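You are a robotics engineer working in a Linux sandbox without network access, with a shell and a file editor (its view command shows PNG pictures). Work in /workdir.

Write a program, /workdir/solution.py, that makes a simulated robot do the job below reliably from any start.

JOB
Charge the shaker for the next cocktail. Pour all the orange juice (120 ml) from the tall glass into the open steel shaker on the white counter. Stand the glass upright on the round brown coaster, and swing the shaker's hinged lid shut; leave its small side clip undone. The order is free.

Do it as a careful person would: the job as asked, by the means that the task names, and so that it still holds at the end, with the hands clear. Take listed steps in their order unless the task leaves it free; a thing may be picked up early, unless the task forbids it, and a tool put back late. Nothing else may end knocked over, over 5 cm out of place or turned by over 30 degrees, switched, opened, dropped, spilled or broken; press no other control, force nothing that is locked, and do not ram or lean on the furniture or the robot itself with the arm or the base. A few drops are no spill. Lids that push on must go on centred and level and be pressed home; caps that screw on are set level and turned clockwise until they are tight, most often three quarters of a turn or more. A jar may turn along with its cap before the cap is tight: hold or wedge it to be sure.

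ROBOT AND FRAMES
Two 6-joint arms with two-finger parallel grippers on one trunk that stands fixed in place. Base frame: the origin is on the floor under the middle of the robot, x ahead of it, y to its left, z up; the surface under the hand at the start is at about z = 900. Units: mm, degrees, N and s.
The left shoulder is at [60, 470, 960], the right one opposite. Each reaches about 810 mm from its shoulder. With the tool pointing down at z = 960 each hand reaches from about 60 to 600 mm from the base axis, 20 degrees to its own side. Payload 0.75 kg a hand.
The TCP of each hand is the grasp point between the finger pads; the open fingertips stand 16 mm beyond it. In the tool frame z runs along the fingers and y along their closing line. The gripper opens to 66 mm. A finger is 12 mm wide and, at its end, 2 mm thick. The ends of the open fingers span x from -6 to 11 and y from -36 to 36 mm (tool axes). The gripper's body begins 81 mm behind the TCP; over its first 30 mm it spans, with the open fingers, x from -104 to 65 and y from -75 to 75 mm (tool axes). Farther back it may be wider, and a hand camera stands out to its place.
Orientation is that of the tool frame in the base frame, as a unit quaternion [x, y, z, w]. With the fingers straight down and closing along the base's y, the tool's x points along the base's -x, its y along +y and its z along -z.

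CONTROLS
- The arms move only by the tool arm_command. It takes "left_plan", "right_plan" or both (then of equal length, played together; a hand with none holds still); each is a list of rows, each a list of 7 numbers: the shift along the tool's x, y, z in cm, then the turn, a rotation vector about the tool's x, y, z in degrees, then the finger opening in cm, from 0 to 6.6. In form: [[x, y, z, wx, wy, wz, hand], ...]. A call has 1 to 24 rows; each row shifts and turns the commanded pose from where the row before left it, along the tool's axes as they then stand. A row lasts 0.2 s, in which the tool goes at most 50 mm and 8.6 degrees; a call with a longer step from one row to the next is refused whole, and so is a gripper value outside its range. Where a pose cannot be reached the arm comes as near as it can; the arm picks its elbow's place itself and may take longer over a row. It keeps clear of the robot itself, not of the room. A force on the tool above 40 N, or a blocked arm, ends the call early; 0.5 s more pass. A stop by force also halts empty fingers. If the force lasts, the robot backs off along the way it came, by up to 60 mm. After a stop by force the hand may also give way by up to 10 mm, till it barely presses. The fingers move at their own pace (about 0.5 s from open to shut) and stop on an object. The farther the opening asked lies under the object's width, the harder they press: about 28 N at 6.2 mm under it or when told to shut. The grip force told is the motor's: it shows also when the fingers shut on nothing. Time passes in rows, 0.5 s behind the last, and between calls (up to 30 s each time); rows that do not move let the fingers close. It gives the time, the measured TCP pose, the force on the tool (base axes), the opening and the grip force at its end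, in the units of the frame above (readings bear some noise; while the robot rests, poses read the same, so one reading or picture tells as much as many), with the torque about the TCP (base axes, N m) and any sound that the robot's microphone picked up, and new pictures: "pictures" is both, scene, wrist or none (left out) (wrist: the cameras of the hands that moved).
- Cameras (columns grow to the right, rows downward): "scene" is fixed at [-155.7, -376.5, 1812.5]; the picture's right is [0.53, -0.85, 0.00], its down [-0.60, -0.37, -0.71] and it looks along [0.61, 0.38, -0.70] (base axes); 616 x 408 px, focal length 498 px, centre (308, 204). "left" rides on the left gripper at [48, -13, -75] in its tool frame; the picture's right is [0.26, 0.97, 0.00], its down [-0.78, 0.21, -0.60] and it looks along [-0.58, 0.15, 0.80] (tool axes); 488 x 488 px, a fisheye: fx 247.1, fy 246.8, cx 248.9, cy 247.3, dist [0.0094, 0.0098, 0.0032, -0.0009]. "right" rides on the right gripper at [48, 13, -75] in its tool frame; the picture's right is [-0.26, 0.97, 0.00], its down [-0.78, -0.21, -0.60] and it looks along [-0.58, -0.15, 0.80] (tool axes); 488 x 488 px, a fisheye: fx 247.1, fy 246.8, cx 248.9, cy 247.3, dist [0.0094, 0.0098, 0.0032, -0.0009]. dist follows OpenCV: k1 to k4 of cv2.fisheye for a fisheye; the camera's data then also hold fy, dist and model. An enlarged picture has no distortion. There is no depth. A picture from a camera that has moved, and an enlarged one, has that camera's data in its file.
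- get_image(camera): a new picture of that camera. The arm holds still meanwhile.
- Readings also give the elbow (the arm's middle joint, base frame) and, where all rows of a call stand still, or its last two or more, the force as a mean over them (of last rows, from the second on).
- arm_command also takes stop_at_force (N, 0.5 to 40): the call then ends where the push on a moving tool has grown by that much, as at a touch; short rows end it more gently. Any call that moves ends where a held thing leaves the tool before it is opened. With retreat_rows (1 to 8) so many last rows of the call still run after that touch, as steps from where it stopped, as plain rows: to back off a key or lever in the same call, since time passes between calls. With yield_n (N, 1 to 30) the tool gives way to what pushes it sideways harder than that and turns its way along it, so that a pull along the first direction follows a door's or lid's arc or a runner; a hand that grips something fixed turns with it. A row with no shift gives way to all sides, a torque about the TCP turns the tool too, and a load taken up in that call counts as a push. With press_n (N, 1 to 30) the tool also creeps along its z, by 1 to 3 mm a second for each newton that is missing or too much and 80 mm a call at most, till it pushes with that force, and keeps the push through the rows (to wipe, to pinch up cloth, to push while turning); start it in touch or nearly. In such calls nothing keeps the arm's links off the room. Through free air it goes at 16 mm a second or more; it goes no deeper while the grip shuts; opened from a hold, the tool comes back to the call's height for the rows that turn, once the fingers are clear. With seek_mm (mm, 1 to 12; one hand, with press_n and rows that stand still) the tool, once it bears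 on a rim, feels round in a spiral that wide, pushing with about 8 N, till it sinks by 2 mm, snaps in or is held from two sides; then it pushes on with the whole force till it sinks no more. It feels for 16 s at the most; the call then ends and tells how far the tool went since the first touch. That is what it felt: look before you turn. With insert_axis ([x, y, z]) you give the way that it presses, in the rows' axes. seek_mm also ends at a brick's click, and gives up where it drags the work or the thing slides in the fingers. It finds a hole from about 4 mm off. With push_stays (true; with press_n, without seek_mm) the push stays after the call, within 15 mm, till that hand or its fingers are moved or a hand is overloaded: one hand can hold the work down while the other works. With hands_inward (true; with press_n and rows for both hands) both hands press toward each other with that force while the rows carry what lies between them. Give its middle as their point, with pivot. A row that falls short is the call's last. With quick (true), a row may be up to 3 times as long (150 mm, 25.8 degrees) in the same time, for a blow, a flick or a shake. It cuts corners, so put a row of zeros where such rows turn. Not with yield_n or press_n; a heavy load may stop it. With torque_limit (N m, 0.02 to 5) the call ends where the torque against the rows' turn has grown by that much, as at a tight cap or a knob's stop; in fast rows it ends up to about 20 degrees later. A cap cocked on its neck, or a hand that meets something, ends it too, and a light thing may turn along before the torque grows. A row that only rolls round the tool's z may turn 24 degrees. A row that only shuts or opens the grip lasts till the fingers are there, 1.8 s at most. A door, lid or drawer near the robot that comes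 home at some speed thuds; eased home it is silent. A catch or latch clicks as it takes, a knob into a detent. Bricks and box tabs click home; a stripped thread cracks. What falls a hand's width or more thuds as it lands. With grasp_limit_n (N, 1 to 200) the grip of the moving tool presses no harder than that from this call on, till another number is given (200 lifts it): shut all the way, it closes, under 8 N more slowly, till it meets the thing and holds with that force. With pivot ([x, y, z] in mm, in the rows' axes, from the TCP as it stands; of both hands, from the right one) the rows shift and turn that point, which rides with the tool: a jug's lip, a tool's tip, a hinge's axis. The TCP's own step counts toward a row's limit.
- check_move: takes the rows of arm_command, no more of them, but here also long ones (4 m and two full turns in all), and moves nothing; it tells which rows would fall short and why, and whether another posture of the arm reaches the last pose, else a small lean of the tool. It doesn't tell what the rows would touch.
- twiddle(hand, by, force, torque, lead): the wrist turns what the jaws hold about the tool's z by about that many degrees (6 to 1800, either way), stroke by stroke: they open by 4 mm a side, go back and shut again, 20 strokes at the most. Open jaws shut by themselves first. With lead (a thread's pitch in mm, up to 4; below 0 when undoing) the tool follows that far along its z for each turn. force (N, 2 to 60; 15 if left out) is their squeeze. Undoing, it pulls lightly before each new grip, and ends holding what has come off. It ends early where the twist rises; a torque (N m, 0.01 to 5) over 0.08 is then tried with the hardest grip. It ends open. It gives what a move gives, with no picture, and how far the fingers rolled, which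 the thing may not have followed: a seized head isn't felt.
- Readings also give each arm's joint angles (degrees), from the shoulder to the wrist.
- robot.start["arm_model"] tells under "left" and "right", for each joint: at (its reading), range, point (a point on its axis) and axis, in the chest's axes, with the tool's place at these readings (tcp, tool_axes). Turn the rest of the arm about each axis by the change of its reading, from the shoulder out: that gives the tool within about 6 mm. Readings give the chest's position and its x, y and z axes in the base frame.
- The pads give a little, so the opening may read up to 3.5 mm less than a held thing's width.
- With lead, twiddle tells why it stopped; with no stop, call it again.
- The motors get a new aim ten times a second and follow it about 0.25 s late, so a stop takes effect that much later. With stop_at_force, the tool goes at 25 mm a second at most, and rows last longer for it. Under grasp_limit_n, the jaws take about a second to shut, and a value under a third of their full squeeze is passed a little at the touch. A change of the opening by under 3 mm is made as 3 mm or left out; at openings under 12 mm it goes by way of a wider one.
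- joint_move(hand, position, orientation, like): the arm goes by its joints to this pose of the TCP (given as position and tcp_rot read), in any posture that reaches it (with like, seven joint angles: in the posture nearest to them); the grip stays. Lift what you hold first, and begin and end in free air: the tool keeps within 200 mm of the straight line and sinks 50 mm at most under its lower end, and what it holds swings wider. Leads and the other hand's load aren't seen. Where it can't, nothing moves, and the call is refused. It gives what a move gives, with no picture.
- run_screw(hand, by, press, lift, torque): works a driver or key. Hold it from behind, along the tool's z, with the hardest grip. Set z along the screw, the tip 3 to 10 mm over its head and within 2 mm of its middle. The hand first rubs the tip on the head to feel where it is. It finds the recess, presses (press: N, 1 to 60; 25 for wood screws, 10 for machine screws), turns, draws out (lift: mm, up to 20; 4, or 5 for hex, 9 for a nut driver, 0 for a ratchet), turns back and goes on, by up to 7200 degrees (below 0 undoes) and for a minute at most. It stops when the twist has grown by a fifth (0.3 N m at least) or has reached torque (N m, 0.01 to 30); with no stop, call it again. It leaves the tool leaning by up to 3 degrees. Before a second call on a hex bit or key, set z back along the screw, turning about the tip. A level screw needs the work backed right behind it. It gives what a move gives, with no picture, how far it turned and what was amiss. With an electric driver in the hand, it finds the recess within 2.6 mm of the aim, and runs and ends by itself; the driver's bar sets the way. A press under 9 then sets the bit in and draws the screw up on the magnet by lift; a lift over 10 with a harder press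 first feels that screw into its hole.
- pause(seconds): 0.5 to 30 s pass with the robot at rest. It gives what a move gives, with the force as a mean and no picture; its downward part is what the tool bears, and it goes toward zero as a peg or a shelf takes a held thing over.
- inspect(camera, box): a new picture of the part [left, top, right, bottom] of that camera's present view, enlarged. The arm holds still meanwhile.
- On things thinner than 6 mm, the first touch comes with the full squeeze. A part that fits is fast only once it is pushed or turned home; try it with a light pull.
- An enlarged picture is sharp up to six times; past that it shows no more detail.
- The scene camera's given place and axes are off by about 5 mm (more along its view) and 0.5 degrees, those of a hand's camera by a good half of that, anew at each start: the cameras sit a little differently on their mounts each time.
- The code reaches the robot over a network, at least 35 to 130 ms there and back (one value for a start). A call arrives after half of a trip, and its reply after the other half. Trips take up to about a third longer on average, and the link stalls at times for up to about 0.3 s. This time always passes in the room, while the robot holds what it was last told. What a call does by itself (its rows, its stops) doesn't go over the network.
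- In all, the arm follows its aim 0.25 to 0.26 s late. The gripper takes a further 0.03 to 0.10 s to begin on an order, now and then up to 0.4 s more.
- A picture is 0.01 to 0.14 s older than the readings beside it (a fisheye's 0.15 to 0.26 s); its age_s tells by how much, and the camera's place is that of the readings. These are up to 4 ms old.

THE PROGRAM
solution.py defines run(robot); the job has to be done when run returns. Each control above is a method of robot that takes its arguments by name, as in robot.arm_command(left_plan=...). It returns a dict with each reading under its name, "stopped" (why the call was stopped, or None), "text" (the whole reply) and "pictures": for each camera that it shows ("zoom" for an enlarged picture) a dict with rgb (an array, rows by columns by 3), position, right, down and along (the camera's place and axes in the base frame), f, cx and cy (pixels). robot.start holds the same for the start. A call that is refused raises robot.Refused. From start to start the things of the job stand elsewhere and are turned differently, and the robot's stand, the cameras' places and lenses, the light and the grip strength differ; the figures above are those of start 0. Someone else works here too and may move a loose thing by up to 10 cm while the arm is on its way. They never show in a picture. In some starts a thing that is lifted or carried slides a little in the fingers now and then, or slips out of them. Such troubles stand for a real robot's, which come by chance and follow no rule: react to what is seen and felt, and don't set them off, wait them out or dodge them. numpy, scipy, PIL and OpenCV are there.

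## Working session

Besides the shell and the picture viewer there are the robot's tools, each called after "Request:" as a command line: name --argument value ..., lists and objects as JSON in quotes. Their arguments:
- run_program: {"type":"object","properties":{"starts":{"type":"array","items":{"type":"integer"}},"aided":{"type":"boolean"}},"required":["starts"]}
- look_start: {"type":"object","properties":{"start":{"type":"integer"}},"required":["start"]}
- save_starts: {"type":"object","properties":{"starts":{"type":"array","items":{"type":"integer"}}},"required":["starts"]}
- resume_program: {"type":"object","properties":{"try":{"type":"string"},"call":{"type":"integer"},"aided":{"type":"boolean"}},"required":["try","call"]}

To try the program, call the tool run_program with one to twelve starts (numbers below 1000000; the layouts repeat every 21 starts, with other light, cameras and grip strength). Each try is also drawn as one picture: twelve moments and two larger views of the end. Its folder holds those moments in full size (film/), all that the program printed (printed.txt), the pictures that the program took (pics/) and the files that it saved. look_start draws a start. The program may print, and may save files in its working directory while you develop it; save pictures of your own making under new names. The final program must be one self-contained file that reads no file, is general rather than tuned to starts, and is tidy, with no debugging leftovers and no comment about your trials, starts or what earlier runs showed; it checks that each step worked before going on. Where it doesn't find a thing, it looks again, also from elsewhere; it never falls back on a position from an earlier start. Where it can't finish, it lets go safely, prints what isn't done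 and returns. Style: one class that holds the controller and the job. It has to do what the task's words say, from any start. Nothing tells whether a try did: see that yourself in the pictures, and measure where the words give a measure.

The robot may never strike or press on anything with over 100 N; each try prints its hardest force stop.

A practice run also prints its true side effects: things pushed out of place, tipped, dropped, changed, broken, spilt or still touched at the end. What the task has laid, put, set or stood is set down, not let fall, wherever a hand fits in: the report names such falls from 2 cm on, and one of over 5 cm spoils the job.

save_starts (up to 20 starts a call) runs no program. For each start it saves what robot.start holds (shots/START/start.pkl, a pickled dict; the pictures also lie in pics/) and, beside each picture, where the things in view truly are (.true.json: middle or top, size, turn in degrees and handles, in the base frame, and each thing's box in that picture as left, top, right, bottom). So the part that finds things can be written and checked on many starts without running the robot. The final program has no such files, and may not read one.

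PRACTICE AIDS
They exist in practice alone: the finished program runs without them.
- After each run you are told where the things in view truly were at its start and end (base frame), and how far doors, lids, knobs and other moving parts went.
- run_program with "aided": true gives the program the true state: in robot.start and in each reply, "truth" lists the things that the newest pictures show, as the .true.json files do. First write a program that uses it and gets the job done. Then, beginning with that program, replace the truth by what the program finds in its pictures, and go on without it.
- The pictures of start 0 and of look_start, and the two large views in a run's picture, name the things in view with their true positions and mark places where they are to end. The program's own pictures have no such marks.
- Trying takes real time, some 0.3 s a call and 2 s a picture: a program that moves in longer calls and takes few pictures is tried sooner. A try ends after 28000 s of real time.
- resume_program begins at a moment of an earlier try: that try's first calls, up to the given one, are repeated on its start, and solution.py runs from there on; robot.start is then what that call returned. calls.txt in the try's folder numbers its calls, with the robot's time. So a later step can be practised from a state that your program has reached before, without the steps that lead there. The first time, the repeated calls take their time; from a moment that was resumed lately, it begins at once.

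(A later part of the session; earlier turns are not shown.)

```bash
cd /workdir; cat dev/core_vision.py
```

```text
"""Pour the juice into the shaker, stand the glass on the coaster and shut the shaker's lid."""
import cv2
import numpy as np
from scipy.spatial.transform import Rotation

HANDS = ("left", "right")
UP = np.array([0.0, 0.0, 1.0])

# The arm (mm, degrees). Joints are counted like the right arm's: waist, shoulder, elbow, forearm roll, wrist, roll.
UPPER_ARM, FOREARM, HAND_LENGTH, ELBOW_BEND = 305.8, 300.0, 199.8, 11.2
SHOULDER = {"left": np.array([60.0, 470.0, 960.0]), "right": np.array([60.0, -470.0, 960.0])}
JOINT_SIGN = {"left": np.array([-1, 1, 1, -1, 1, -1]), "right": np.ones(6)}
JOINT_LOW = np.array([-170.0, -100.0, 24.0, -165.0, -100.0, -168.0])
JOINT_HIGH = np.array([170.0, 66.0, 168.0, 165.0, 121.0, 168.0])
OPEN, GRIP, SHUT = 6.6, 5.0, 0.0
TOOL_IN_WRIST = np.array([[0.0, 0.0, 1.0], [0.0, 1.0, 0.0], [-1.0, 0.0, 0.0]])

# The things. Each has its origin at the middle of its foot; the shaker's hinge lies along its own +y.
COUNTER = 900.0
GLASS_RADIUS, GLASS_HEIGHT, JUICE_RADIUS, JUICE_FLOOR = 31.0, 150.0, 28.5, 13.0
COASTER_RADIUS, COASTER_HEIGHT = 50.0, 6.0
SHAKER_RADIUS, SHAKER_HEIGHT = 50.0, 154.0
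HINGE = np.array([0.0, 56.6, 158.0])
LID_RADIUS, LID_TOP, LID_OPEN = 52.0, 161.5, 95.0
CLIP_BEARING = -52.0
CENTRE = {"glass": 75.0, "coaster": 3.0, "shaker": 120.0, "measure": 44.0, "fingers": 0.0}
FINGER = [[9.0, 33.0, 16.0], [-1.0, 33.0, 16.0], [-18.2, 37.5, -35.0], [8.2, 36.0, 16.0], [17.5, 50.4, -25.0],
          [-22.0, 39.0, -50.0], [22.0, 39.0, -55.0], [22.0, 75.0, -55.0], [-22.0, 75.0, -55.0]]

# What is estimated, in blocks of six, and how far each number may be off before anything has been seen.
SPREAD = {
    "left": [1.0, 0.8, 0.8, 2.0, 1.8, 2.0],
    "right": [1.0, 0.8, 0.8, 2.0, 1.8, 2.0],
    "left camera": [1.6, 1.6, 3.5, 0.3, 0.3, 0.3],
    "right camera": [1.6, 1.6, 3.5, 0.3, 0.3, 0.3],
    "scene camera": [4.0, 4.0, 8.0, 0.4, 0.4, 0.4],
    "glass": [25.0, 25.0, 1.0, 0.3, 0.3, 0.1],
    "coaster": [25.0, 25.0, 1.0, 0.3, 0.3, 0.1],
    "shaker": [25.0, 25.0, 1.0, 0.3, 0.3, 10.0],
    "measure": [25.0, 25.0, 1.0, 0.3, 0.3, 0.1],
}
DRIFT = [0.2, 0.25, 0.25, 0.4, 0.4, 0.4]
BLOCK = {name: slice(6 * i, 6 * i + 6) for i, name in enumerate(SPREAD)}


class ShakerJob:
    def __init__(self, robot):
        self.robot = robot
        self.random = np.random.default_rng(0)
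        self.state = np.zeros(6 * len(SPREAD))
        self.cover = np.diag(np.concatenate(list(SPREAD.values())) ** 2)
        self.holder = None
        self.juice = True
        self.lid = LID_OPEN
        start = robot.start
        self.readings = {hand: start for hand in HANDS}
        self.command = {hand: self.tool_of(start, hand) for hand in HANDS}
        self.opening = {hand: OPEN for hand in HANDS}
        self.lag = {hand: np.zeros(3) for hand in HANDS}
        self.mount = {camera: self.given_pose(start["pictures"][camera]) for camera in ("scene",) + HANDS}
        for hand in HANDS:
            self.mount[hand] = np.linalg.inv(self.command[hand]) @ self.mount[hand]

    # ---------------------------------------------------------------- geometry

    @staticmethod
    def turn(axis, degrees):
        """Rotation matrices about the x (0), y (1) or z (2) axis."""
        angle = np.radians(degrees)
        matrix = np.zeros(np.shape(angle) + (3, 3))
        i, j = (axis + 1) % 3, (axis + 2) % 3
        matrix[..., axis, axis] = 1.0
        matrix[..., i, i] = matrix[..., j, j] = np.cos(angle)
        matrix[..., j, i] = np.sin(angle)
        matrix[..., i, j] = -np.sin(angle)
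        return matrix

    @staticmethod
    def spin(vector):
        return Rotation.from_rotvec(vector, degrees=True).as_matrix()

    @staticmethod
    def spin_of(matrix):
        return Rotation.from_matrix(matrix).as_rotvec(degrees=True)

    @staticmethod
    def pose(place, axes):
        place, axes = np.asarray(place, float), np.asarray(axes, float)
        result = np.zeros(np.broadcast_shapes(place.shape[:-1], axes.shape[:-2]) + (4, 4))
        result[..., :3, :3], result[..., :3, 3], result[..., 3, 3] = axes, place, 1.0
        return result

    @staticmethod
    def carry(pose, points):
        """Points given in a pose's frame, in the frame that the pose is given in."""
        return points @ np.swapaxes(pose[..., :3, :3], -1, -2) + pose[..., None, :3, 3]

    @staticmethod
    def bearing(vector):
        return np.degrees(np.arctan2(vector[..., 1], vector[..., 0]))

    def elbow(self, hand, joints):
        lean = self.turn(2, joints[..., 0]) @ self.turn(1, joints[..., 1] + ELBOW_BEND)
        return SHOULDER[hand] + UPPER_ARM * lean[..., 2]

    def forward(self, hand, joints):
        forearm = self.turn(2, joints[..., 0]) @ self.turn(1, joints[..., 1] + joints[..., 2] - 90.0)
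        wrist = self.turn(0, joints[..., 3]) @ self.turn(1, joints[..., 4]) @ self.turn(0, joints[..., 5])
        axes = forearm @ wrist @ TOOL_IN_WRIST
        return self.pose(self.elbow(hand, joints) + FOREARM * forearm[..., 0] + HAND_LENGTH * axes[..., 2], axes)

    @staticmethod
    def joints_of(reply, hand):
        return np.delete(reply[hand + "_joint angles"], 2) * JOINT_SIGN[hand]

    def tool_of(self, reply, hand):
        return self.pose(reply[hand + "_position"], Rotation.from_quat(reply[hand + "_tcp_rot"]).as_matrix())

    def correction(self, hand, reply, state):
        """What takes the hand's read pose to its true one."""
        joints = self.joints_of(reply, hand)
        read, true = self.forward(hand, np.array([joints, joints + state[BLOCK[hand]]]))
        return true @ np.linalg.inv(read)

    def true_tool(self, hand, reply, state):
        return self.correction(hand, reply, state) @ self.tool_of(reply, hand)

    def thing_pose(self, name, readings, state):
        values = state[BLOCK[name]]
        pose = self.pose(values[:3], self.spin([values[3], values[4], 0.0]) @ self.turn(2, values[5]))
        if name == "glass" and self.holder:
            return self.true_tool(self.holder, readings[self.holder], state) @ self.grip @ pose
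        return pose

    # ---------------------------------------------------------------- outlines of the things

    @staticmethod
    def ring(radius, height, count):
        angle = np.arange(count) * 2 * np.pi / count
        cos, sin, zero = np.cos(angle), np.sin(angle), np.zeros(count)
        return np.column_stack([radius * cos, radius * sin, zero + height, -sin, cos, zero])

    @staticmethod
    def lines(corners, count):
        corners = np.array(corners, float)
        share = (np.arange(count)[:, None] + 0.5) / count
        return np.vstack([np.hstack([a + (b - a) * share, np.tile((b - a) / np.linalg.norm(b - a), (count, 1))])
                          for a, b in zip(corners[:-1], corners[1:])])

    def flanks(self, eye, low, high, count):
        """The two sides of a round body between two (radius, height) pairs, counter-clockwise as seen."""
        half = np.degrees(np.arccos(min(low[0] / np.hypot(*eye[:2]), 0.95)))
        sides = []
        for sign in (1, -1):
            out = self.turn(2, self.bearing(eye) + sign * half)[:, 0]
            sides.append(self.lines([out * r + UP * z for r, z in (low, high)[::sign]], count))
        return np.vstack(sides)

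    def moved(self, pose, edges):
        return np.hstack([self.carry(pose, edges[:, :3]), edges[:, 3:] @ pose[:3, :3].T])

    def lid_pose(self, angle):
        axes = self.turn(0, -np.asarray(angle, float))
        return self.pose(HINGE - axes @ HINGE, axes)

    def shaker_outline(self, eye, lid):
        lid_pose = self.lid_pose(lid)
        tab = [[-12, -54, 160], [-12, -68.5, 160], [12, -68.5, 160], [12, -54, 160]]
        lid_edges = [self.ring(LID_RADIUS, 155.0, 36), self.ring(LID_RADIUS, LID_TOP, 36), self.lines(tab, 4),
                     self.ring(32.0, 149.0, 16)]
        clip = [[55, -9, 125], [87, -9, 151], [99, -9, 139], [99, 9, 139], [87, 9, 151], [55, 9, 125]]
        edges = np.vstack([
            self.ring(SHAKER_RADIUS - 1.0, SHAKER_HEIGHT, 48), self.ring(SHAKER_RADIUS + 2.0, 2.5, 56),
            self.flanks(eye, (SHAKER_RADIUS, 8.0), (SHAKER_RADIUS, 146.0), 14),
            self.lines([[-13, 63, 150], [-13, 63, 70], [13, 63, 70], [13, 63, 150]], 5),
            self.moved(self.pose(np.zeros(3), self.turn(2, CLIP_BEARING)), self.lines(clip, 4)),
            self.moved(lid_pose, np.vstack(lid_edges))])
        points, rays = edges[:, :3], eye - edges[:, :3]
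        square = (rays[:, :2] ** 2).sum(1)
        middle = -(points[:, :2] * rays[:, :2]).sum(1) / square
        reach = middle ** 2 - ((points[:, :2] ** 2).sum(1) - (SHAKER_RADIUS - 3.0) ** 2) / square
        lowest = points[:, 2] + middle * rays[:, 2] - np.sqrt(np.abs(reach)) * np.abs(rays[:, 2])
        hidden = (reach > 0) & (middle > 0) & (lowest < SHAKER_HEIGHT - 4.0)
        points, rays = self.carry(np.linalg.inv(lid_pose), points), rays @ lid_pose[:3, :3]
        share = (158.0 - points[:, 2]) / rays[:, 2]
        hidden |= (share > 0) & (np.hypot(*(points + share[:, None] * rays)[:, :2].T) < LID_RADIUS - 1.5)
        return edges[~hidden]

    def outline(self, name, eye, lid=None):
        """Edges seen from `eye`, as rows of point and direction, and which of them bound something orange."""
        plain, orange = np.zeros((0, 6)), np.zeros((0, 6))

        def front(edges):
            return edges[(edges[:, :2] * (eye[:2] - edges[:, :2])).sum(1) > 0]

        if name == "shaker":
            plain = self.shaker_outline(eye, self.lid if lid is None else lid)
        elif name == "coaster":
            orange = self.ring(COASTER_RADIUS, COASTER_HEIGHT, 64)
            orange[(orange[:, :2] * (eye[:2] - orange[:, :2])).sum(1) > 0, 2] = 0.5
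        elif name == "glass" and self.juice:
            plain = self.ring(GLASS_RADIUS - 1.0, GLASS_HEIGHT, 40)
            orange = np.vstack([self.flanks(eye, (JUICE_RADIUS, JUICE_FLOOR + 1.0), (JUICE_RADIUS, 50.0), 16),
                                front(self.ring(JUICE_RADIUS, JUICE_FLOOR, 48))])
        elif name == "glass":
            plain = np.vstack([self.ring(GLASS_RADIUS - 1.0, GLASS_HEIGHT, 48), front(self.ring(GLASS_RADIUS, 0.5, 32)),
                               self.flanks(eye, (GLASS_RADIUS - 0.5, 2.0), (GLASS_RADIUS - 0.5, 146.0), 16)])
        elif name == "measure":
            plain = np.vstack([self.ring(20.5, 88.0, 28), self.flanks(eye, (9.0, 42.0), (20.5, 86.0), 8),
                               self.flanks(eye, (18.0, 1.0), (9.0, 34.0), 5), front(self.ring(18.0, 0.5, 16))])
        else:
            finger = np.vstack([self.lines(FINGER[:2], 8), self.lines(FINGER[1:3], 20), self.lines(FINGER[3:5], 12)])
            plain = np.vstack([finger, finger * [1, -1, 1, 1, -1, 1]])
        return np.vstack([plain, orange]), np.arange(len(plain) + len(orange)) >= len(plain)

    # ---------------------------------------------------------------- pictures

    def make_view(self, camera, picture, readings):
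        """A picture with the readings of its moment and its edge maps: plain edges and edges of orange areas."""
        light = cv2.GaussianBlur(np.log(picture["rgb"].astype(np.float32) + 20.0), (0, 0), 0.8)
        orange = np.clip(cv2.GaussianBlur(light[..., 1] - light[..., 2], (0, 0), 0.8), -0.03, None)
        (gx, ox), (gy, oy) = ([cv2.Sobel(layer, cv2.CV_32F, *order) / 8.0 for layer in (light, orange)]
                              for order in ((1, 0), (0, 1)))
        tensor = np.dstack([(gx * gx - gy * gy).mean(2), (2 * gx * gy).mean(2), (gx * gx + gy * gy).mean(2)])
        tensor = cv2.GaussianBlur(tensor, (0, 0), 0.9)
        floor = np.clip(6.0 * np.percentile(tensor[..., 2], 35), 0.008 ** 2, 0.03 ** 2)
        slope = np.dstack([ox, oy])
        strength = np.dstack([tensor[..., :2] / np.sqrt(tensor[..., 2:] + floor), slope])
        field = np.dstack([tensor[..., :2] / (tensor[..., 2:] + floor),
                           slope / np.sqrt((slope ** 2).sum(2, keepdims=True) + 0.025 ** 2)])
        return {"camera": camera, "picture": picture, "readings": dict(readings), "orange": orange,
                "strength": strength, "fields": {0: field}}

    def given_pose(self, picture):
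        axes = Rotation.from_matrix(np.column_stack([picture[key] for key in ("right", "down", "along")]))
        return self.pose(picture["position"], axes.as_matrix())

    def camera_pose(self, view, state):
        camera, error = view["camera"], state[BLOCK[view["camera"] + " camera"]]
        pose = self.mount[camera] @ self.pose(error[:3], self.spin(error[3:]))
        return pose if camera == "scene" else self.true_tool(camera, view["readings"][camera], state) @ pose

    def seen_pose(self, name, view, state):
        """A thing's pose in a view's camera frame."""
        if name == "fingers":
            thing = self.true_tool(view["camera"], view["readings"][view["camera"]], state)
        else:
            thing = self.thing_pose(name, view["readings"], state)
        return np.linalg.inv(self.camera_pose(view, state)) @ thing

    @staticmethod
    def project(picture, points):
        x, y, z = points[..., 0], points[..., 1], points[..., 2]
        if picture.get("model") == "fisheye":
            radius = np.hypot(x, y) + 1e-9
            angle = np.arctan2(radius, z)
            scale = angle * np.polyval([*picture["dist"][::-1], 1.0], np.minimum(angle, 1.3) ** 2) / radius
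        else:
            scale = 1.0 / np.maximum(z, 1.0)
        return np.stack([picture["cx"] + picture["f"] * x * scale,
                         picture["cy"] + picture.get("fy", picture["f"]) * y * scale], -1)

    def draw(self, view, poses, edges):
        """Pixels of edges, and their normals (toward the orange side), for poses in the camera frame."""
        pixels = self.project(view["picture"], self.carry(poses, edges[:, :3]))
        step = self.project(view["picture"], self.carry(poses, edges[:, :3] + edges[:, 3:])) - pixels
        step /= np.linalg.norm(step, axis=-1, keepdims=True) + 1e-9
        return pixels, np.stack([step[..., 1], -step[..., 0]], -1)

    @staticmethod
    def sample(field, pixels, normals, orange):
        """How well an edge map agrees with edges of these normals at these pixels."""
        flat = np.clip(pixels.reshape(-1, pixels.shape[-2], 2), -9, 9999).astype(np.float32)
        values = cv2.remap(field, flat, None, cv2.INTER_LINEAR).reshape(pixels.shape[:-1] + (4,))
        nx, ny = normals[..., 0], normals[..., 1]
        return np.where(orange, values[..., 2] * nx + values[..., 3] * ny,
                        values[..., 0] * (nx * nx - ny * ny) + values[..., 1] * 2 * nx * ny)

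    def agreement(self, view, pixels, normals, orange, blur=0):
        if blur not in view["fields"]:
            view["fields"][blur] = cv2.GaussianBlur(view["fields"][0], (0, 0), blur)
        return self.sample(view["fields"][blur], pixels, normals, orange)

    def visible_outline(self, name, view, pose, lid=None):
        """The part of a thing's outline that lies in the picture, and its share of the whole."""
        edges, orange = self.outline(name, np.linalg.inv(pose)[:3, 3], lid)
        points = self.carry(pose, edges[:, :3])
        pixels = self.project(view["picture"], points)
        size = np.array(view["picture"]["rgb"].shape[1::-1])
        shown = ((pixels > 3) & (pixels < size - 4)).all(1)
        if view["camera"] != "scene":
            shown &= points[:, 2] > 0.43 * np.linalg.norm(points, axis=1)
        if name != "fingers":
            shown &= ~self.covered(view, points)
        return edges[shown], orange[shown], shown.mean()

    def covered(self, view, points):
        """Which points (camera frame) the robot's own body hides."""
        camera = view["camera"]
        if camera == "scene":
            return np.zeros(len(points), bool)
        if "fingers" not in view:
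            view["fingers"] = np.zeros(view["orange"].shape, np.uint8)
            pose = self.seen_pose("fingers", view, self.state)
            finger = np.array(FINGER) + [0.0, view["readings"][camera][camera + "_width"] / 2.0 - 33.0, 0.0]
            for side in (1, -1):
                pixels = self.project(view["picture"], self.carry(pose, finger * [1, side, 1]))
                cv2.fillConvexPoly(view["fingers"], cv2.convexHull(pixels.astype(np.int32)), 1)
            view["fingers"] = cv2.dilate(view["fingers"], np.ones((9, 9), np.uint8))
        pixels = np.clip(self.project(view["picture"], points), 0, np.array(view["orange"].shape[::-1]) - 1)
        return view["fingers"][pixels[:, 1].astype(int), pixels[:, 0].astype(int)] > 0

    # ---------------------------------------------------------------- fitting outlines to pictures

    def nudged(self, name, pose, changes):
        """A pose in the camera frame, shifted and turned about the thing's middle."""
        centre = pose[:3, 3] + pose[:3, 2] * CENTRE[name]
        turns = self.spin(changes[..., 3:])
        return self.pose(centre + changes[..., :3] + turns @ (pose[:3, 3] - centre), turns @ pose[:3, :3])

    def sensitivity(self, name, view):
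        """A thing's pose in the camera frame, and how it changes with the estimated numbers."""
        pose = self.seen_pose(name, view, self.state)
        slopes = np.zeros((6, len(self.state)))
        for block in {name, view["camera"], view["camera"] + " camera", self.holder} & set(BLOCK):
            for index in range(BLOCK[block].start, BLOCK[block].stop):
                other = self.seen_pose(name, view, self.state + 0.01 * (np.arange(len(self.state)) == index))
                slopes[:3, index] = (other - pose)[:3] @ [0.0, 0.0, CENTRE[name], 1.0]
                slopes[3:, index] = self.spin_of(other[:3, :3] @ pose[:3, :3].T)
        return pose, slopes / 0.01

    def roughly_fit(self, name, view, pose, prior):
        """Narrow down a cloud of likely poses, on sharper and sharper edge maps."""
        change, spread, precision = np.zeros(6), 1.5 ** 2 * prior, np.linalg.inv(prior)
        for count, blur in ((2500, 4), (1000, 3), (600, 2), (400, 1.2), (400, 1.2), (300, 0), (300, 0)):
            edges, orange, _ = self.visible_outline(name, view, self.nudged(name, pose, change))
            if len(edges) < 12:
                break
            tries = change + self.random.standard_normal((count, 6)) @ np.linalg.cholesky(spread).T
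            tries[0] = change
            marks = self.agreement(view, *self.draw(view, self.nudged(name, pose, tries), edges), orange, blur).mean(1)
            marks -= 0.004 / (1.0 + blur) * ((tries @ precision) * tries).sum(1)
            best = tries[np.argsort(-marks)[:20]]
            change = best[0]
            spread = 0.1 * spread + 0.9 * (best - change).T @ (best - change) / len(best)
        return change

    def fit(self, name, view):
        """Fit a thing's outline to a view, within what is known. Changes nothing; see `accept`."""
        pose, slopes = self.sensitivity(name, view)
        prior = slopes @ self.cover @ slopes.T + np.diag([0.2, 0.2, 0.2, 0.1, 0.1, 0.1]) ** 2
        change = self.roughly_fit(name, view, pose, prior)
        precision = np.linalg.inv(prior)
        for reach in (3.0, 3.0, 2.0, 2.0, 1.5, 1.5):
            edges, orange, share = self.visible_outline(name, view, self.nudged(name, pose, change))
            if len(edges) < 12:
                return {"mark": 0.0, "share": share}
            pixels, normals = self.draw(view, self.nudged(name, pose, change + 0.05 * np.eye(7, 6, -1)), edges)
            jacobian = ((pixels[1:] - pixels[0]) * normals[0]).sum(2).T / 0.05
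            offsets = np.linspace(-reach, reach, 25)[:, None]
            across = pixels[0] + offsets[..., None] * normals[0]
            profile = np.maximum(self.sample(view["strength"], across, normals[0], orange), 0.0)
            profile = (profile / (profile.max(0) + 1e-9)) ** 6 + 1e-9
            miss = (profile * offsets).sum(0) / profile.sum(0)
            support = np.clip(self.agreement(view, pixels[0] + miss[:, None] * normals[0], normals[0], orange), 0, 1)
            weights = support ** 2 / (1.0 + (2.0 * miss / reach) ** 2) / 2.0 ** 2
            posterior = np.linalg.inv(precision + (jacobian.T * weights) @ jacobian)
            change = change + posterior @ ((jacobian.T * weights) @ miss - precision @ change)
        mark = self.agreement(view, *self.draw(view, self.nudged(name, pose, change), edges), orange).mean()
        return {"mark": mark, "share": share, "change": change, "prior": prior, "posterior": posterior,
                "slopes": slopes, "surprise": np.sqrt(change @ precision @ change), "pose": self.nudged(name, pose, change)}

    def accept(self, result):
        gain = self.cover @ result["slopes"].T @ np.linalg.inv(result["prior"])
        self.state = self.state + gain @ result["change"]
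        self.cover = self.cover - gain @ (result["prior"] - result["posterior"]) @ gain.T

    def forget(self, name, values, spread=None):
        """Start a thing's estimate afresh."""
        block = BLOCK[name]
        self.state[block] = values
        self.cover[block, :] = self.cover[:, block] = 0.0
        self.cover[block, block] = np.diag(np.square(SPREAD[name] if spread is None else spread))

    def candidates(self, name, view, low, high, count):
        """The places on the counter between two corners where a view shows something most like this thing."""
        camera = self.camera_pose(view, self.state)
        to_camera, eye = np.linalg.inv(camera), camera[:3, 3]
        grid = np.stack(np.meshgrid(*(np.arange(a, b, 6.0) for a, b in zip(low, high)), [COUNTER]), -1).reshape(-1, 3)
        size = np.array(view["picture"]["rgb"].shape[1::-1])
        pixels = self.project(view["picture"], self.carry(to_camera, grid + UP * CENTRE[name]))
        grid = grid[((pixels > -10) & (pixels < size + 10)).all(1)]
        if not len(grid):
            return []
        middle = np.median(grid, 0)
        blur = round(max(0.6, 3.0 * view["picture"]["f"] / np.linalg.norm(eye - middle)), 1)
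        marks = []
        turns = np.arange(0.0, 360.0, 15.0) if name == "shaker" else [0.0]
        for turn in turns:
            typical_eye = self.turn(2, -turn) @ [np.hypot(*(eye - middle)[:2]), 0.0, eye[2] - COUNTER]
            edges, orange = self.outline(name, typical_eye)
            poses = to_camera @ self.pose(grid, self.turn(2, self.bearing(eye - grid) + turn))
            keep = np.arange(len(grid))
            marks.append(np.zeros(len(grid)))
            for stride, width in ((4, 1.5 * blur), (1, blur)):
                pixels, normals = self.draw(view, poses[keep], edges[::stride])
                found = self.agreement(view, pixels, normals, orange[::stride], width).mean(1)
                keep, found = keep[np.argsort(-found)[:400]], np.sort(found)[::-1][:400]
            marks[-1][keep] = found
        marks, places = np.array(marks), []
        for _ in range(count):
            turn, index = np.unravel_index(marks.argmax(), marks.shape)
            if marks[turn, index] <= 0:
                break
            places.append([*grid[index], 0.0, 0.0, self.bearing(eye - grid[index]) + turns[turn], marks[turn, index]])
            similar = np.abs((np.array(turns) - turns[turn] + 180.0) % 360.0 - 180.0) < 50.0
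            marks[np.ix_(similar, np.linalg.norm(grid - grid[index], axis=1) < 35.0)] = 0.0
        return places
```

```bash
cd /workdir; cat dev/core_motion.py; cat dev/test1.py
```

```text
    # ---------------------------------------------------------------- moving the arms

    def inverse(self, hand, poses, flip):
        """Joints for tool poses, with the wrist bent down (flip 1) or up (-1); NaN where out of reach."""
        wrist = poses[..., :3, 3] - HAND_LENGTH * poses[..., :3, 2] - SHOULDER[hand]
        cosine = ((wrist ** 2).sum(-1) - UPPER_ARM ** 2 - FOREARM ** 2) / (2 * UPPER_ARM * FOREARM)
        bend = np.where(np.abs(cosine) <= 1.0, np.arccos(np.clip(cosine, -1.0, 1.0)), np.nan)
        lean = np.arctan2(np.hypot(wrist[..., 0], wrist[..., 1]), wrist[..., 2])
        lean = lean - np.arctan2(FOREARM * np.sin(bend), UPPER_ARM + FOREARM * np.cos(bend))
        forearm = self.turn(2, self.bearing(wrist)) @ self.turn(1, np.degrees(lean + bend) - 90.0)
        rest = np.swapaxes(forearm, -1, -2) @ poses[..., :3, :3] @ TOOL_IN_WRIST.T
        angles = [np.radians(self.bearing(wrist)), lean, bend,
                  np.arctan2(flip * rest[..., 1, 0], -flip * rest[..., 2, 0]),
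                  flip * np.arccos(np.clip(rest[..., 0, 0], -1.0, 1.0)),
                  np.arctan2(flip * rest[..., 0, 1], flip * rest[..., 0, 2])]
        return np.degrees(np.stack(angles, -1)) + [0.0, -ELBOW_BEND, ELBOW_BEND, 0.0, 0.0, 0.0]

    def facing(self, bearing, pitch, roll=0.0):
        """Tool axes for fingers that point along a bearing, pitched down and rolled by so much."""
        return self.turn(2, bearing) @ self.turn(1, pitch) @ self.turn(0, roll) @ TOOL_IN_WRIST

    def joints(self, hand):
        return self.joints_of(self.readings[hand], hand) + self.state[BLOCK[hand]]

    def tool(self, hand):
        return self.true_tool(hand, self.readings[hand], self.state)

    def place_of(self, name):
        return self.thing_pose(name, self.readings, self.state)

    def note(self, reply):
        """Take in a reply's readings. The further an arm has moved, the less its known error can be trusted."""
        for hand in HANDS:
            if hand + "_position" in reply:
                travel = np.abs(self.joints_of(reply, hand) - self.joints_of(self.readings[hand], hand)).max()
                self.cover[BLOCK[hand], BLOCK[hand]] += np.diag(DRIFT) ** 2 * min(travel / 40.0, 1.0)
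                self.readings[hand] = reply
        return reply

    def call(self, hand, method, /, **arguments):
        reply = self.note(method(**arguments))
        if reply["stopped"]:
            self.command[hand], self.lag[hand] = self.tool_of(reply, hand), np.zeros(3)
        return reply

    def swing(self, hand, joints):
        """Go by the joints to these true angles."""
        read = joints - self.state[BLOCK[hand]]
        self.command[hand], self.lag[hand] = self.forward(hand, read), np.zeros(3)
        return self.call(hand, self.robot.joint_move, hand=hand, position=self.command[hand][:3, 3].tolist(),
                         orientation=Rotation.from_matrix(self.command[hand][:3, :3]).as_quat().tolist(),
                         like=np.insert(read * JOINT_SIGN[hand], 2, 0.0).tolist())

    def follow(self, hand, poses, speed=100.0, turn_speed=35.0, **options):
        """Take the tool through these true poses, easing in and out. Speeds are in mm and degrees a second."""
        flip = 1 if self.joints(hand)[4] > 0 else -1
        read = self.inverse(hand, np.array(poses).reshape(-1, 4, 4), flip) - self.state[BLOCK[hand]]
        aims = self.forward(hand, read)
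        aims[:, :3, 3] += self.lag[hand]
        aims = np.concatenate([[self.command[hand]], aims])
        steps = np.linalg.inv(aims[:-1]) @ aims[1:]
        turns = self.spin_of(steps[:, :3, :3])
        times = np.maximum(np.linalg.norm(steps[:, :3, 3], axis=1) / speed, np.linalg.norm(turns, axis=1) / turn_speed)
        times = np.concatenate([[0.0], np.cumsum(times + 1e-6)])
        count = int(np.ceil(times[-1] / 0.2)) + 1
        pace = np.minimum(np.minimum(np.arange(count), np.arange(count)[::-1]) + 1.0, 2.0)
        rows = []
        for moment in np.interp(np.cumsum(pace) / pace.sum() * times[-1], times, np.arange(len(aims))):
            index = min(int(moment), len(steps) - 1)
            aim = aims[index] @ self.pose((moment - index) * steps[index, :3, 3], self.spin((moment - index) * turns[index]))
            step = np.linalg.inv(self.command[hand]) @ aim
            rows.append([*(step[:3, 3] / 10.0), *self.spin_of(step[:3, :3]), self.opening[hand]])
            self.command[hand] = aim
        for part in np.array_split(np.array(rows), int(np.ceil(len(rows) / 24))):
            reply = self.call(hand, self.robot.arm_command, **{hand + "_plan": part.tolist()}, **options)
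            if reply["stopped"]:
                break
        return reply

    def settle(self, hand, pose, tolerance=2.0, tries=3):
        """The soft joints stop short of their aim: aim further by what is missing."""
        for _ in range(tries):
            missing = pose[:3, 3] - self.tool(hand)[:3, 3]
            if np.linalg.norm(missing) < tolerance:
                break
            self.lag[hand] = np.clip(self.lag[hand] + missing, -35.0, 35.0)
            self.follow(hand, pose)

    def hold_still(self, hand, rows=1, **options):
        return self.call(hand, self.robot.arm_command, **{hand + "_plan": [[0.0] * 6 + [self.opening[hand]]] * rows}, **options)

    def look(self, camera):
        if camera == "scene":
            reply = self.note(self.robot.get_image(camera="scene"))
        else:
            reply = self.hold_still(camera, pictures="wrist")
        return self.make_view(camera, reply["pictures"][camera], self.readings)

    def enlarge(self, centre, half):
        """An enlarged scene picture of what lies within `half` of a point, or None if that is out of view."""
        whole = self.robot.start["pictures"]["scene"]
        point = self.carry(np.linalg.inv(self.mount["scene"]), np.array([centre]))[0]
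        size = np.array(whole["rgb"].shape[1::-1])
        half = min(max(whole["f"] * half / point[2], 34.0), size[1] / 2.0 - 1.0)
        pixel = self.project(whole, point)
        if (pixel < 0).any() or (pixel > size).any():
            return None
        pixel = np.clip(pixel, half, size - half)
        reply = self.robot.inspect(camera="scene", box=[int(v) for v in (*(pixel - half), *(pixel + half))])
        return self.make_view("scene", reply["pictures"]["zoom"], self.readings)

import pickle
def run(robot):
    J=ShakerJob(robot); h="right"; LOG=[]
    NM={'glass':'tall glass','coaster':'coaster','shaker':'left steel shaker'}
    def tr(r):
        T={t['name']:t for t in r.get('truth',[])}
        return T
    def upd(n,v):
        r=J.fit(n,v); J.accept(r); LOG.append((n,v['picture'],r['pose']))
        print(' fit',n,v['camera'],'mark %.2f share %.2f sur %.1f'%(r['mark'],r['share'],r['surprise']),r['change'].round(1))
    for k in HANDS: upd('fingers',J.make_view(k,robot.start['pictures'][k],J.readings))
    v=J.make_view('scene',robot.start['pictures']['scene'],J.readings)
    for n in NM:
        J.forget(n,J.candidates(n,v,(230,-620),(800,560),1)[0][:6])
        upd(n,J.enlarge(J.place_of(n)[:3,3]+UP*CENTRE[n],190 if n=='shaker' else 110))
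    g=J.place_of('glass')[:3,3]; az=J.bearing(g-SHOULDER[h]); beta=8; R=J.facing(az,beta)
    def gp(back,up=0):
        g=J.place_of('glass')[:3,3]; return J.pose(g+UP*(80+up)-back*J.turn(2,az)[:,0],R)
    J.swing(h,J.inverse(h,gp(130,90),-1))
    for back in (130,80,42):
        J.follow(h,gp(back)); J.settle(h,gp(back),3); v=J.look(h); upd('glass',v)
        if back==130: upd('shaker',v)
        print(back,'glass in tool',(np.linalg.inv(J.tool(h))@J.place_of('glass'))[:3,3].round(1),'dq',J.state[BLOCK[h]].round(1))
        if back==130:
            for k in range(1): z=J.enlarge(J.tool(h)[:3,3]-R[:,2]*90,170); pickle.dump((z['picture'],J.readings[h],J.state),open('grip.pkl','wb'))
    for back in (42,15,-5):
        J.follow(h,gp(back),50); J.settle(h,gp(back),1.5,1); v=J.look(h); upd('glass',v)
        print(back,'glass in tool',(np.linalg.inv(J.tool(h))@J.place_of('glass'))[:3,3].round(1),tr(J.readings[h]).get('tall glass'))
    J.opening[h]=GRIP; r=J.hold_still(h,3,pictures='wrist'); print(r[h+'_width'],r[h+'_gripper_force'],tr(r).get('tall glass'))
    J.grip=np.linalg.inv(J.tool(h))@J.place_of('glass'); J.holder=h; J.forget('glass',np.zeros(6),[2,2,3,2,2,.1])
    p=J.tool(h); p[2,3]+=60; r=J.follow(h,p); v=J.look(h); upd('glass',v); print(J.readings[h][h+'_contact_force'],J.place_of('glass')[:3].round(2),tr(J.readings[h]).get('tall glass'))
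    az=J.bearing(J.place_of('shaker')[:3,3]-SHOULDER[h])-12; phi=az+80
    def pour(th):
        s=J.place_of('shaker')[:3,3]; d=J.turn(2,phi)[:,0]
        A=J.spin(np.cross(UP,d)*th); lip=s+UP*(154+np.interp(th,[0,45,65,90,120],[70,60,42,28,28]))-d*np.interp(th,[0,30,60,120],[90,50,18,12])
        G=J.grip@J.pose(J.state[BLOCK['glass']][:3],J.spin([*J.state[BLOCK['glass']][3:5],0]))
        zt=G[:3,:3].T@[0,0,1]; Rg=A@J.turn(2,az-J.bearing(zt))
        return J.pose(lip-A@(d*31+UP*150),Rg)@np.linalg.inv(G)
    print(J.inverse(h,np.array([pour(t) for t in (0,60,90,120)]),-1).round())
    r=J.swing(h,J.inverse(h,pour(0),-1)); J.settle(h,pour(0),3); v=J.look(h); upd('glass',v); upd('shaker',v)
    last=0
    for th in (40,60,70,78,86,95,105,120):
        r=J.follow(h,[pour(t) for t in np.linspace(last,th,6)[1:]],80,30 if th<65 else 8); last=th
        J.settle(h,pour(th),5,1); r=J.hold_still(h,2,pictures='both'); v=J.make_view(h,r['pictures'][h],J.readings)
        if th in(40,60): upd('shaker',v)
        t=tr(r).get('tall glass'); print(th,r['stopped'],'err',(J.tool(h)-pour(th))[:3,3].round(),'est',J.carry(J.place_of('glass'),np.array([[0,0,75.]])).round(),t,r.get('sound'))
        if th in (78,120): J.enlarge(J.place_of('shaker')[:3,3]+UP*170,150)
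    print(r['text'])
    J.follow(h,[pour(t) for t in np.linspace(120,0,13)],100,35)
    c=J.place_of('coaster')[:3,3]; az=J.bearing(c-SHOULDER[h])
    G=J.grip@J.pose(J.state[BLOCK['glass']][:3],J.spin([*J.state[BLOCK['glass']][3:5],0])); zt=G[:3,:3].T@[0,0,1]
    def pl(up): return J.pose(c+UP*(6+up),J.turn(2,az-J.bearing(zt)))@np.linalg.inv(G)
    J.juice=False
    J.swing(h,J.inverse(h,pl(70),-1)); J.follow(h,pl(25)); J.settle(h,pl(25)); upd('glass',J.look(h)); upd('glass',J.enlarge(c+UP*80,130))
    for up in (12,8,4,0,-4,-8):
        J.follow(h,pl(up),30); r=J.hold_still(h,2,pictures='wrist'); print(up,'z',(J.place_of('glass')[2,3]-906).round(1),r[h+'_contact_force'],tr(r).get('tall glass'))
    J.opening[h]=OPEN; J.hold_still(h,3); p=J.tool(h); J.lag[h]+=0; p=pl(-8); p[:3,3]-=J.turn(2,az)[:,0]*90; J.follow(h,p,50); J.look(h)
    pickle.dump(LOG,open('log.pkl','wb'))
```

```bash
cd /workdir; ls runs/009_start0 runs/009_start0/pics runs/009_start0/film; cat dev/vis.py dev/mont.py; cat runs/009_start0/printed.txt | head -80; cat shots/0/pics/000_scene.true.json 2>/dev/null | head -60 || ls shots/0
```

```text
runs/009_start0:
calls.txt
film
film.png
grip.pkl
log.pkl
pics
printed.txt
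solution.py

runs/009_start0/film:
00_0s.png
01_12s.png
02_23s.png
03_28s.png
04_36s.png
05_44s.png
06_50s.png
07_56s.png
08_65s.png
09_71s.png
10_82s.png
11_89s.png

runs/009_start0/pics:
000_left.json
000_left.png
000_right.json
000_right.png
000_scene.json
000_scene.png
001_zoom.json
001_zoom.png
002_zoom.json
002_zoom.png
003_zoom.json
003_zoom.png
007_right.json
007_right.png
008_zoom.json
008_zoom.png
012_right.json
012_right.png
014_right.json
014_right.png
018_right.json
018_right.png
020_right.json
020_right.png
022_right.json
022_right.png
024_right.json
024_right.png
026_right.json
026_right.png
032_right.json
032_right.png
036_right.json
036_right.png
036_scene.json
036_scene.png
039_right.json
039_right.png
039_scene.json
039_scene.png
042_right.json
042_right.png
042_scene.json
042_scene.png
044_right.json
044_right.png
044_scene.json
044_scene.png
045_zoom.json
045_zoom.png
047_right.json
047_right.png
047_scene.json
047_scene.png
049_right.json
049_right.png
049_scene.json
049_scene.png
052_right.json
052_right.png
052_scene.json
052_scene.png
055_right.json
055_right.png
055_scene.json
055_scene.png
056_zoom.json
056_zoom.png
064_right.json
064_right.png
066_zoom.json
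066_zoom.png
068_right.json
068_right.png
070_right.json
070_right.png
073_right.json
073_right.png
075_right.json
075_right.png
077_right.json
077_right.png
080_right.json
080_right.png
084_right.json
084_right.png
import numpy as np, cv2, json
def loadpic(path):
    c=json.load(open(path.replace('.png','.json')))
    c={k:(np.array(v) if isinstance(v,list) else v) for k,v in c.items()}
    c['rgb']=cv2.imread(path)[:,:,::-1].copy()
    return c
def project(c,P):
    d=np.asarray(P,float)-c['position']
    x,y,z=d@c['right'],d@c['down'],d@c['along']
    if c.get('model')=='fisheye':
        r=np.hypot(x,y); t=np.arctan2(r,z); k=c['dist']; t2=t*t
        s=t*(1+t2*(k[0]+t2*(k[1]+t2*(k[2]+t2*k[3]))))/np.maximum(r,1e-9)
        return np.stack([c['cx']+c['f']*x*s,c['cy']+c['fy']*y*s],-1)
    return np.stack([c['cx']+c['f']*x/z,c['cy']+c['f']*y/z],-1)
def rectify(c,along,up,f,w,h):
    along=np.array(along,float); along/=np.linalg.norm(along)
    right=np.cross(along,up); right/=np.linalg.norm(right); down=np.cross(along,right)
    u,v=np.meshgrid(np.arange(w)-w/2,np.arange(h)-h/2)
    P=c['position']+100*(along+u[...,None]/f*right+v[...,None]/f*down)
    m=project(c,P).astype(np.float32)
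    return dict(position=c['position'],right=right,down=down,along=along,f=f,cx=w/2,cy=h/2,rgb=cv2.remap(c['rgb'],m[...,0],m[...,1],cv2.INTER_CUBIC))
def circle(c,r,n=60):
    a=np.linspace(0,2*np.pi,n)
    return np.array(c)+r*np.stack([np.cos(a),np.sin(a),0*a],-1)
def draw(im,c,P,col=(0,255,0),dots=True):
    for u in project(c,P):
        if np.all(np.abs(u)<1e4): cv2.circle(im,(int(round(u[0]*8)),int(round(u[1]*8))),6,col,-1,cv2.LINE_AA,3)
def gam(rgb,g=0.7): return (255*(rgb[:,:,::-1]/255.)**g).astype(np.uint8).copy()
import sys,cv2,numpy as np
def mont(ims,cols):
    h=max(i.shape[0] for i in ims); w=max(i.shape[1] for i in ims)
    rows=(len(ims)+cols-1)//cols
    M=np.zeros((rows*h,cols*w,3),np.uint8)
    for k,i in enumerate(ims):
        M[k//cols*h:k//cols*h+i.shape[0],k%cols*w:k%cols*w+i.shape[1]]=i
    return M
if __name__=='__main__':
    import pickle
    for name,rng in (('a',range(0,9)),('b',range(9,21))):
        ims=[]
        for s in rng:
            st=pickle.load(open(f'shots/{s}/start.pkl','rb'))
            im=st['pictures']['scene']['rgb'][:,:,::-1].copy()
            cv2.putText(im,str(s),(5,25),0,0.9,(0,255,0),2)
            ims.append(im)
        cv2.imwrite(f'view/scenes_{name}.png',mont(ims,3))
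 fit fingers left mark 0.98 share 1.00 sur 1.8 [ 0.6  2.3  3.9 -0.1  0.1 -0.1]
 fit fingers right mark 0.98 share 1.00 sur 1.8 [ 2.   2.2 -1.6 -0.1  0.1  0. ]
 fit glass scene mark 0.79 share 1.00 sur 1.1 [-0.1 -0.2 -5.   0.1  0.4 -0.4]
 fit coaster scene mark 0.89 share 1.00 sur 2.1 [ 2.8  2.9  6.  -0.5 -0.2  0.2]
 fit shaker scene mark 0.72 share 1.00 sur 0.6 [-0.6 -1.7  3.8  0.   2.   1.7]
 fit glass right mark 0.82 share 1.00 sur 1.6 [22.9  2.   4.7 -0.8  3.2  0.4]
 fit shaker right mark 0.62 share 0.49 sur 0.9 [-0.6 -1.8 -0.4  0.1  0.  -0.2]
130 glass in tool [ 50.3  19.6 143.8] dq [-0.9  0.2  0.4  1.9  0.7  0.5]
 fit glass right mark 0.77 share 1.00 sur 0.6 [-0.7 -0.2  0.4 -0.1  0.1 -0.1]
80 glass in tool [64.7 -2.2 90.3] dq [-0.7  0.1  0.3  2.2  0.9  0.4]
 fit glass right mark 0.78 share 1.00 sur 0.5 [ 0.  -0.5 -0.2  0.   0.1 -0.1]
42 glass in tool [73.6 -2.6 53.8] dq [-0.7  0.   0.3  2.2  1.   0.5]
 fit glass right mark 0.77 share 1.00 sur 0.5 [ 0.  -0.2 -0.1 -0.   0.1 -0. ]
42 glass in tool [72.1 -1.5 53. ] {'name': 'tall glass', 'centre': [460.0, -163.0, 975.0], 'size': [64.0, 62.0, 150.0], 'yaw': -169.0, 'tilt': 0, 'foot_top_z': [900.0, 1050.0]}
 fit glass right mark 0.72 share 1.00 sur 0.7 [-0.2 -0.1  0.1 -0.1  0.1 -0.1]
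15 glass in tool [77.4 -1.2 27.7] {'name': 'tall glass', 'centre': [460.0, -163.0, 975.0], 'size': [64.0, 62.0, 150.0], 'yaw': -169.0, 'tilt': 0, 'foot_top_z': [900.0, 1050.0]}
 fit glass right mark 0.60 share 0.92 sur 0.6 [-0.  -0.2 -0.1 -0.1  0.1 -0.1]
-5 glass in tool [79.3 -0.7  7.3] {'name': 'tall glass', 'centre': [460.0, -163.0, 975.0], 'size': [64.0, 62.0, 150.0], 'yaw': -169.0, 'tilt': 0, 'foot_top_z': [900.0, 1050.0]}
58.2 22.8 {'name': 'tall glass', 'centre': [460.0, -163.0, 975.0], 'size': [64.0, 62.0, 150.0], 'yaw': -169.0, 'tilt': 0, 'foot_top_z': [900.0, 1050.0]}
 fit glass right mark 0.61 share 0.92 sur 1.9 [-0.2 -0.7  0.3 -2.   0.6 -0.1]
[-0.6, -0.1, -17.1] [[-9.5000e-01  3.2000e-01  2.0000e-02  4.5265e+02]
 [-3.2000e-01 -9.5000e-01  3.0000e-02 -1.6241e+02]
 [ 3.0000e-02  2.0000e-02  1.0000e+00  9.3250e+02]] {'name': 'tall glass', 'centre': [462.0, -163.0, 1006.0], 'size': [64.0, 62.0, 150.0], 'yaw': -169.0, 'tilt': 3, 'foot_top_z': [929.0, 1084.0]}
[[  37.   18.   99.    7.  -16.   -5.]
 [  47.   18.   89.   87.  -26. -141.]
 [  51.   20.   84.   87.  -36. -170.]
 [  55.   23.   78.   83.  -45.  163.]]
 fit glass right mark 0.65 share 0.92 sur 0.8 [-0.2 -0.1  0.1 -0.1  0.1 -0.1]
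 fit shaker right mark 0.63 share 0.13 sur 0.6 [ 1.5  0.1 -0.9  0.2  0.   0.2]
 fit shaker right mark 0.47 share 0.36 sur 0.7 [-1.1 -2.   0.3  0.5 -0.4 -0.1]
40 None err [ 2.  4. -2.] est [[ 545.  -96. 1075.]] {'name': 'tall glass', 'centre': [553.0, -98.0, 1076.0], 'size': [64.0, 62.0, 150.0], 'yaw': -167.0, 'tilt': 40, 'foot_top_z': [994.0, 1157.0]} None
 fit shaker right mark 0.52 share 0.45 sur 0.4 [-0.7  0.7  0.  -0.1 -0.1  0. ]
60 None err [-1. -1.  9.] est [[ 537.  -89. 1098.]] {'name': 'tall glass', 'centre': [544.0, -91.0, 1099.0], 'size': [64.0, 62.0, 150.0], 'yaw': -164.0, 'tilt': 59, 'foot_top_z': [1028.0, 1170.0]} None
70 None err [ 1. -0.  6.] est [[ 538.  -89. 1103.]] {'name': 'tall glass', 'centre': [546.0, -91.0, 1104.0], 'size': [64.0, 62.0, 150.0], 'yaw': -161.0, 'tilt': 69, 'foot_top_z': [1040.0, 1167.0]} None
78 None err [ 0. -0.  1.] est [[ 537.  -87. 1104.]] {'name': 'tall glass', 'centre': [545.0, -89.0, 1105.0], 'size': [64.0, 62.0, 150.0], 'yaw': -159.0, 'tilt': 77, 'foot_top_z': [1051.0, 1160.0]} None
86 None err [-0. -0.  2.] est [[ 535.  -83. 1112.]] {'name': 'tall glass', 'centre': [543.0, -86.0, 1113.0], 'size': [64.0, 62.0, 150.0], 'yaw': -157.0, 'tilt': 85, 'foot_top_z': [1067.0, 1158.0]} None
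95 None err [ 2. -3. -0.] est [[ 534.  -81. 1119.]] {'name': 'tall glass', 'centre': [542.0, -84.0, 1119.0], 'size': [64.0, 62.0, 150.0], 'yaw': -155.0, 'tilt': 90, 'foot_top_z': [1080.0, 1158.0]} None
105 None err [ 2. -7. -7.] est [[ 531.  -78. 1122.]] {'name': 'tall glass', 'centre': [539.0, -80.0, 1123.0], 'size': [64.0, 62.0, 150.0], 'yaw': -154.0, 'tilt': 92, 'foot_top_z': [1081.0, 1165.0]} None
120 None err [  5. -17. -17.] est [[ 527.  -74. 1126.]] {'name': 'tall glass', 'centre': [535.0, -76.0, 1127.0], 'size': [64.0, 62.0, 150.0], 'yaw': -153.0, 'tilt': 94, 'foot_top_z': [1083.0, 1172.0]} None
time: 59.3
left_position: [300.4, 468.8, 1158.2]
left_tcp_rot: [0.0, 1.0, -0.002, -0.003]
left_contact_force: [0.3, -0.7, 0.1]
left_mean force: [0.25, 0.09, -0.33]
left_torque: [0.02, 0.03, 0.0]
left_width: 65.9
left_gripper_force: 0.1
left_joint angles: [0.1, -19.3, 0.0, 90.8, 0.2, 108.8, 0.1]
left_elbow: [17.0, 470.0, 1262.9]
right_position: [526.7, -64.3, 1131.2]
right_tcp_rot: [0.614, -0.421, 0.451, -0.492]
right_contact_force: [-7.4, -12.3, -4.1]
right_mean force: [-7.55, -12.07, -3.46]
right_torque: [0.04, 0.09, 0.39]
right_width: 58.1
right_gripper_force: 23.0
right_joint angles: [52.8, 20.4, 0.0, 82.6, 84.1, -39.7, -175.2]
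right_elbow: [157.1, -342.0, 1221.0]
right joints allow a turn about the tool's z of: [350.0, 0.0]
chest position: [0.1, 0.1, 960.1]
chest axes: [[1.0, 0.0, -0.0001], [0.0, 1.0, 0.0], [0.0001, 0.0, 1.0]]
 fit glass right mark 0.59 share 0.79 sur 0.3 [ 0.  -0.1  0.  -0.1  0.   0. ]
 fit glass scene mark 0.47 share 1.00 sur 0.8 [ 1.6 -1.8 -1.3  0.1  0.3 -0.2]
12 z 27.1 [1.6, -1.1, 5.9] {'name': 'tall glass', 'centre': [455.0, -292.0, 1006.0], 'size': [64.0, 62.0, 150.0], 'yaw': 178.0, 'tilt': 2, 'foot_top_z': [930.0, 1082.0]}
8 z 22.9 [0.6, 1.6, 6.2] {'name': 'tall glass', 'centre': [454.0, -292.0, 1002.0], 'size': [64.0, 62.0, 150.0], 'yaw': 178.0, 'tilt': 2, 'foot_top_z': [926.0, 1078.0]}
4 z 19.1 [2.0, 0.3, 6.7] {'name': 'tall glass', 'centre': [454.0, -292.0, 998.0], 'size': [64.0, 62.0, 150.0], 'yaw': 178.0, 'tilt': 2, 'foot_top_z': [922.0, 1075.0]}
0 z 14.7 [2.1, -1.0, 7.1] {'name': 'tall glass', 'centre': [454.0, -292.0, 994.0], 'size': [64.0, 62.0, 150.0], 'yaw': 178.0, 'tilt': 2, 'foot_top_z': [917.0, 1070.0]}
-4 z 10.7 [1.9, 0.3, 7.3] {'name': 'tall glass', 'centre': [454.0, -292.0, 990.0], 'size': [64.0, 62.0, 150.0], 'yaw': 178.0, 'tilt': 2, 'foot_top_z': [913.0, 1066.0]}
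-8 z 7.1 [1.4, -0.5, 7.4] {'name': 'tall glass', 'centre': [454.0, -292.0, 986.0], 'size': [64.0, 62.0, 150.0], 'yaw': 178.0, 'tilt': 2, 'foot_top_z': [910.0, 1063.0]}
{"time_s": 0.0, "things": [{"name": "tall glass", "centre": [460.0, -163.0, 975.0], "size": [64.0, 62.0, 150.0], "yaw": -169.0, "tilt": 0, "foot_top_z": [900.0, 1050.0], "box": [361, 246, 398, 314]}, {"name": "left steel shaker", "centre": [501.0, 2.0, 982.0], "size": [105.0, 117.0, 164.0], "yaw": 12.0, "tilt": 0, "foot_top_z": [900.0, 1064.0], "box": [293, 198, 349, 277]}, {"name": "coaster", "centre": [452.0, -294.0, 903.0], "size": [100.0, 100.0, 6.0], "yaw": -42.0, "tilt": 0, "foot_top_z": [900.0, 906.0], "box": [406, 311, 455, 354]}, {"name": "left steel shaker lid", "centre": [489.0, 58.0, 1115.0], "handles": [[487.0, 64.0, 1177.0]], "moves": "turns", "axis": [-0.98, -0.21, 0.0], "pivot": [490.0, 53.0, 1058.0], "now": 95.0, "shut_open": [0.0, 105.0], "box": [284, 157, 306, 212]}, {"name": "spirit measure", "centre": [450.0, 168.0, 944.0], "size": [44.0, 42.0, 88.0], "yaw": -90.0, "tilt": 0, "foot_top_z": [900.0, 988.0], "box": [237, 214, 258, 252]}]}
```

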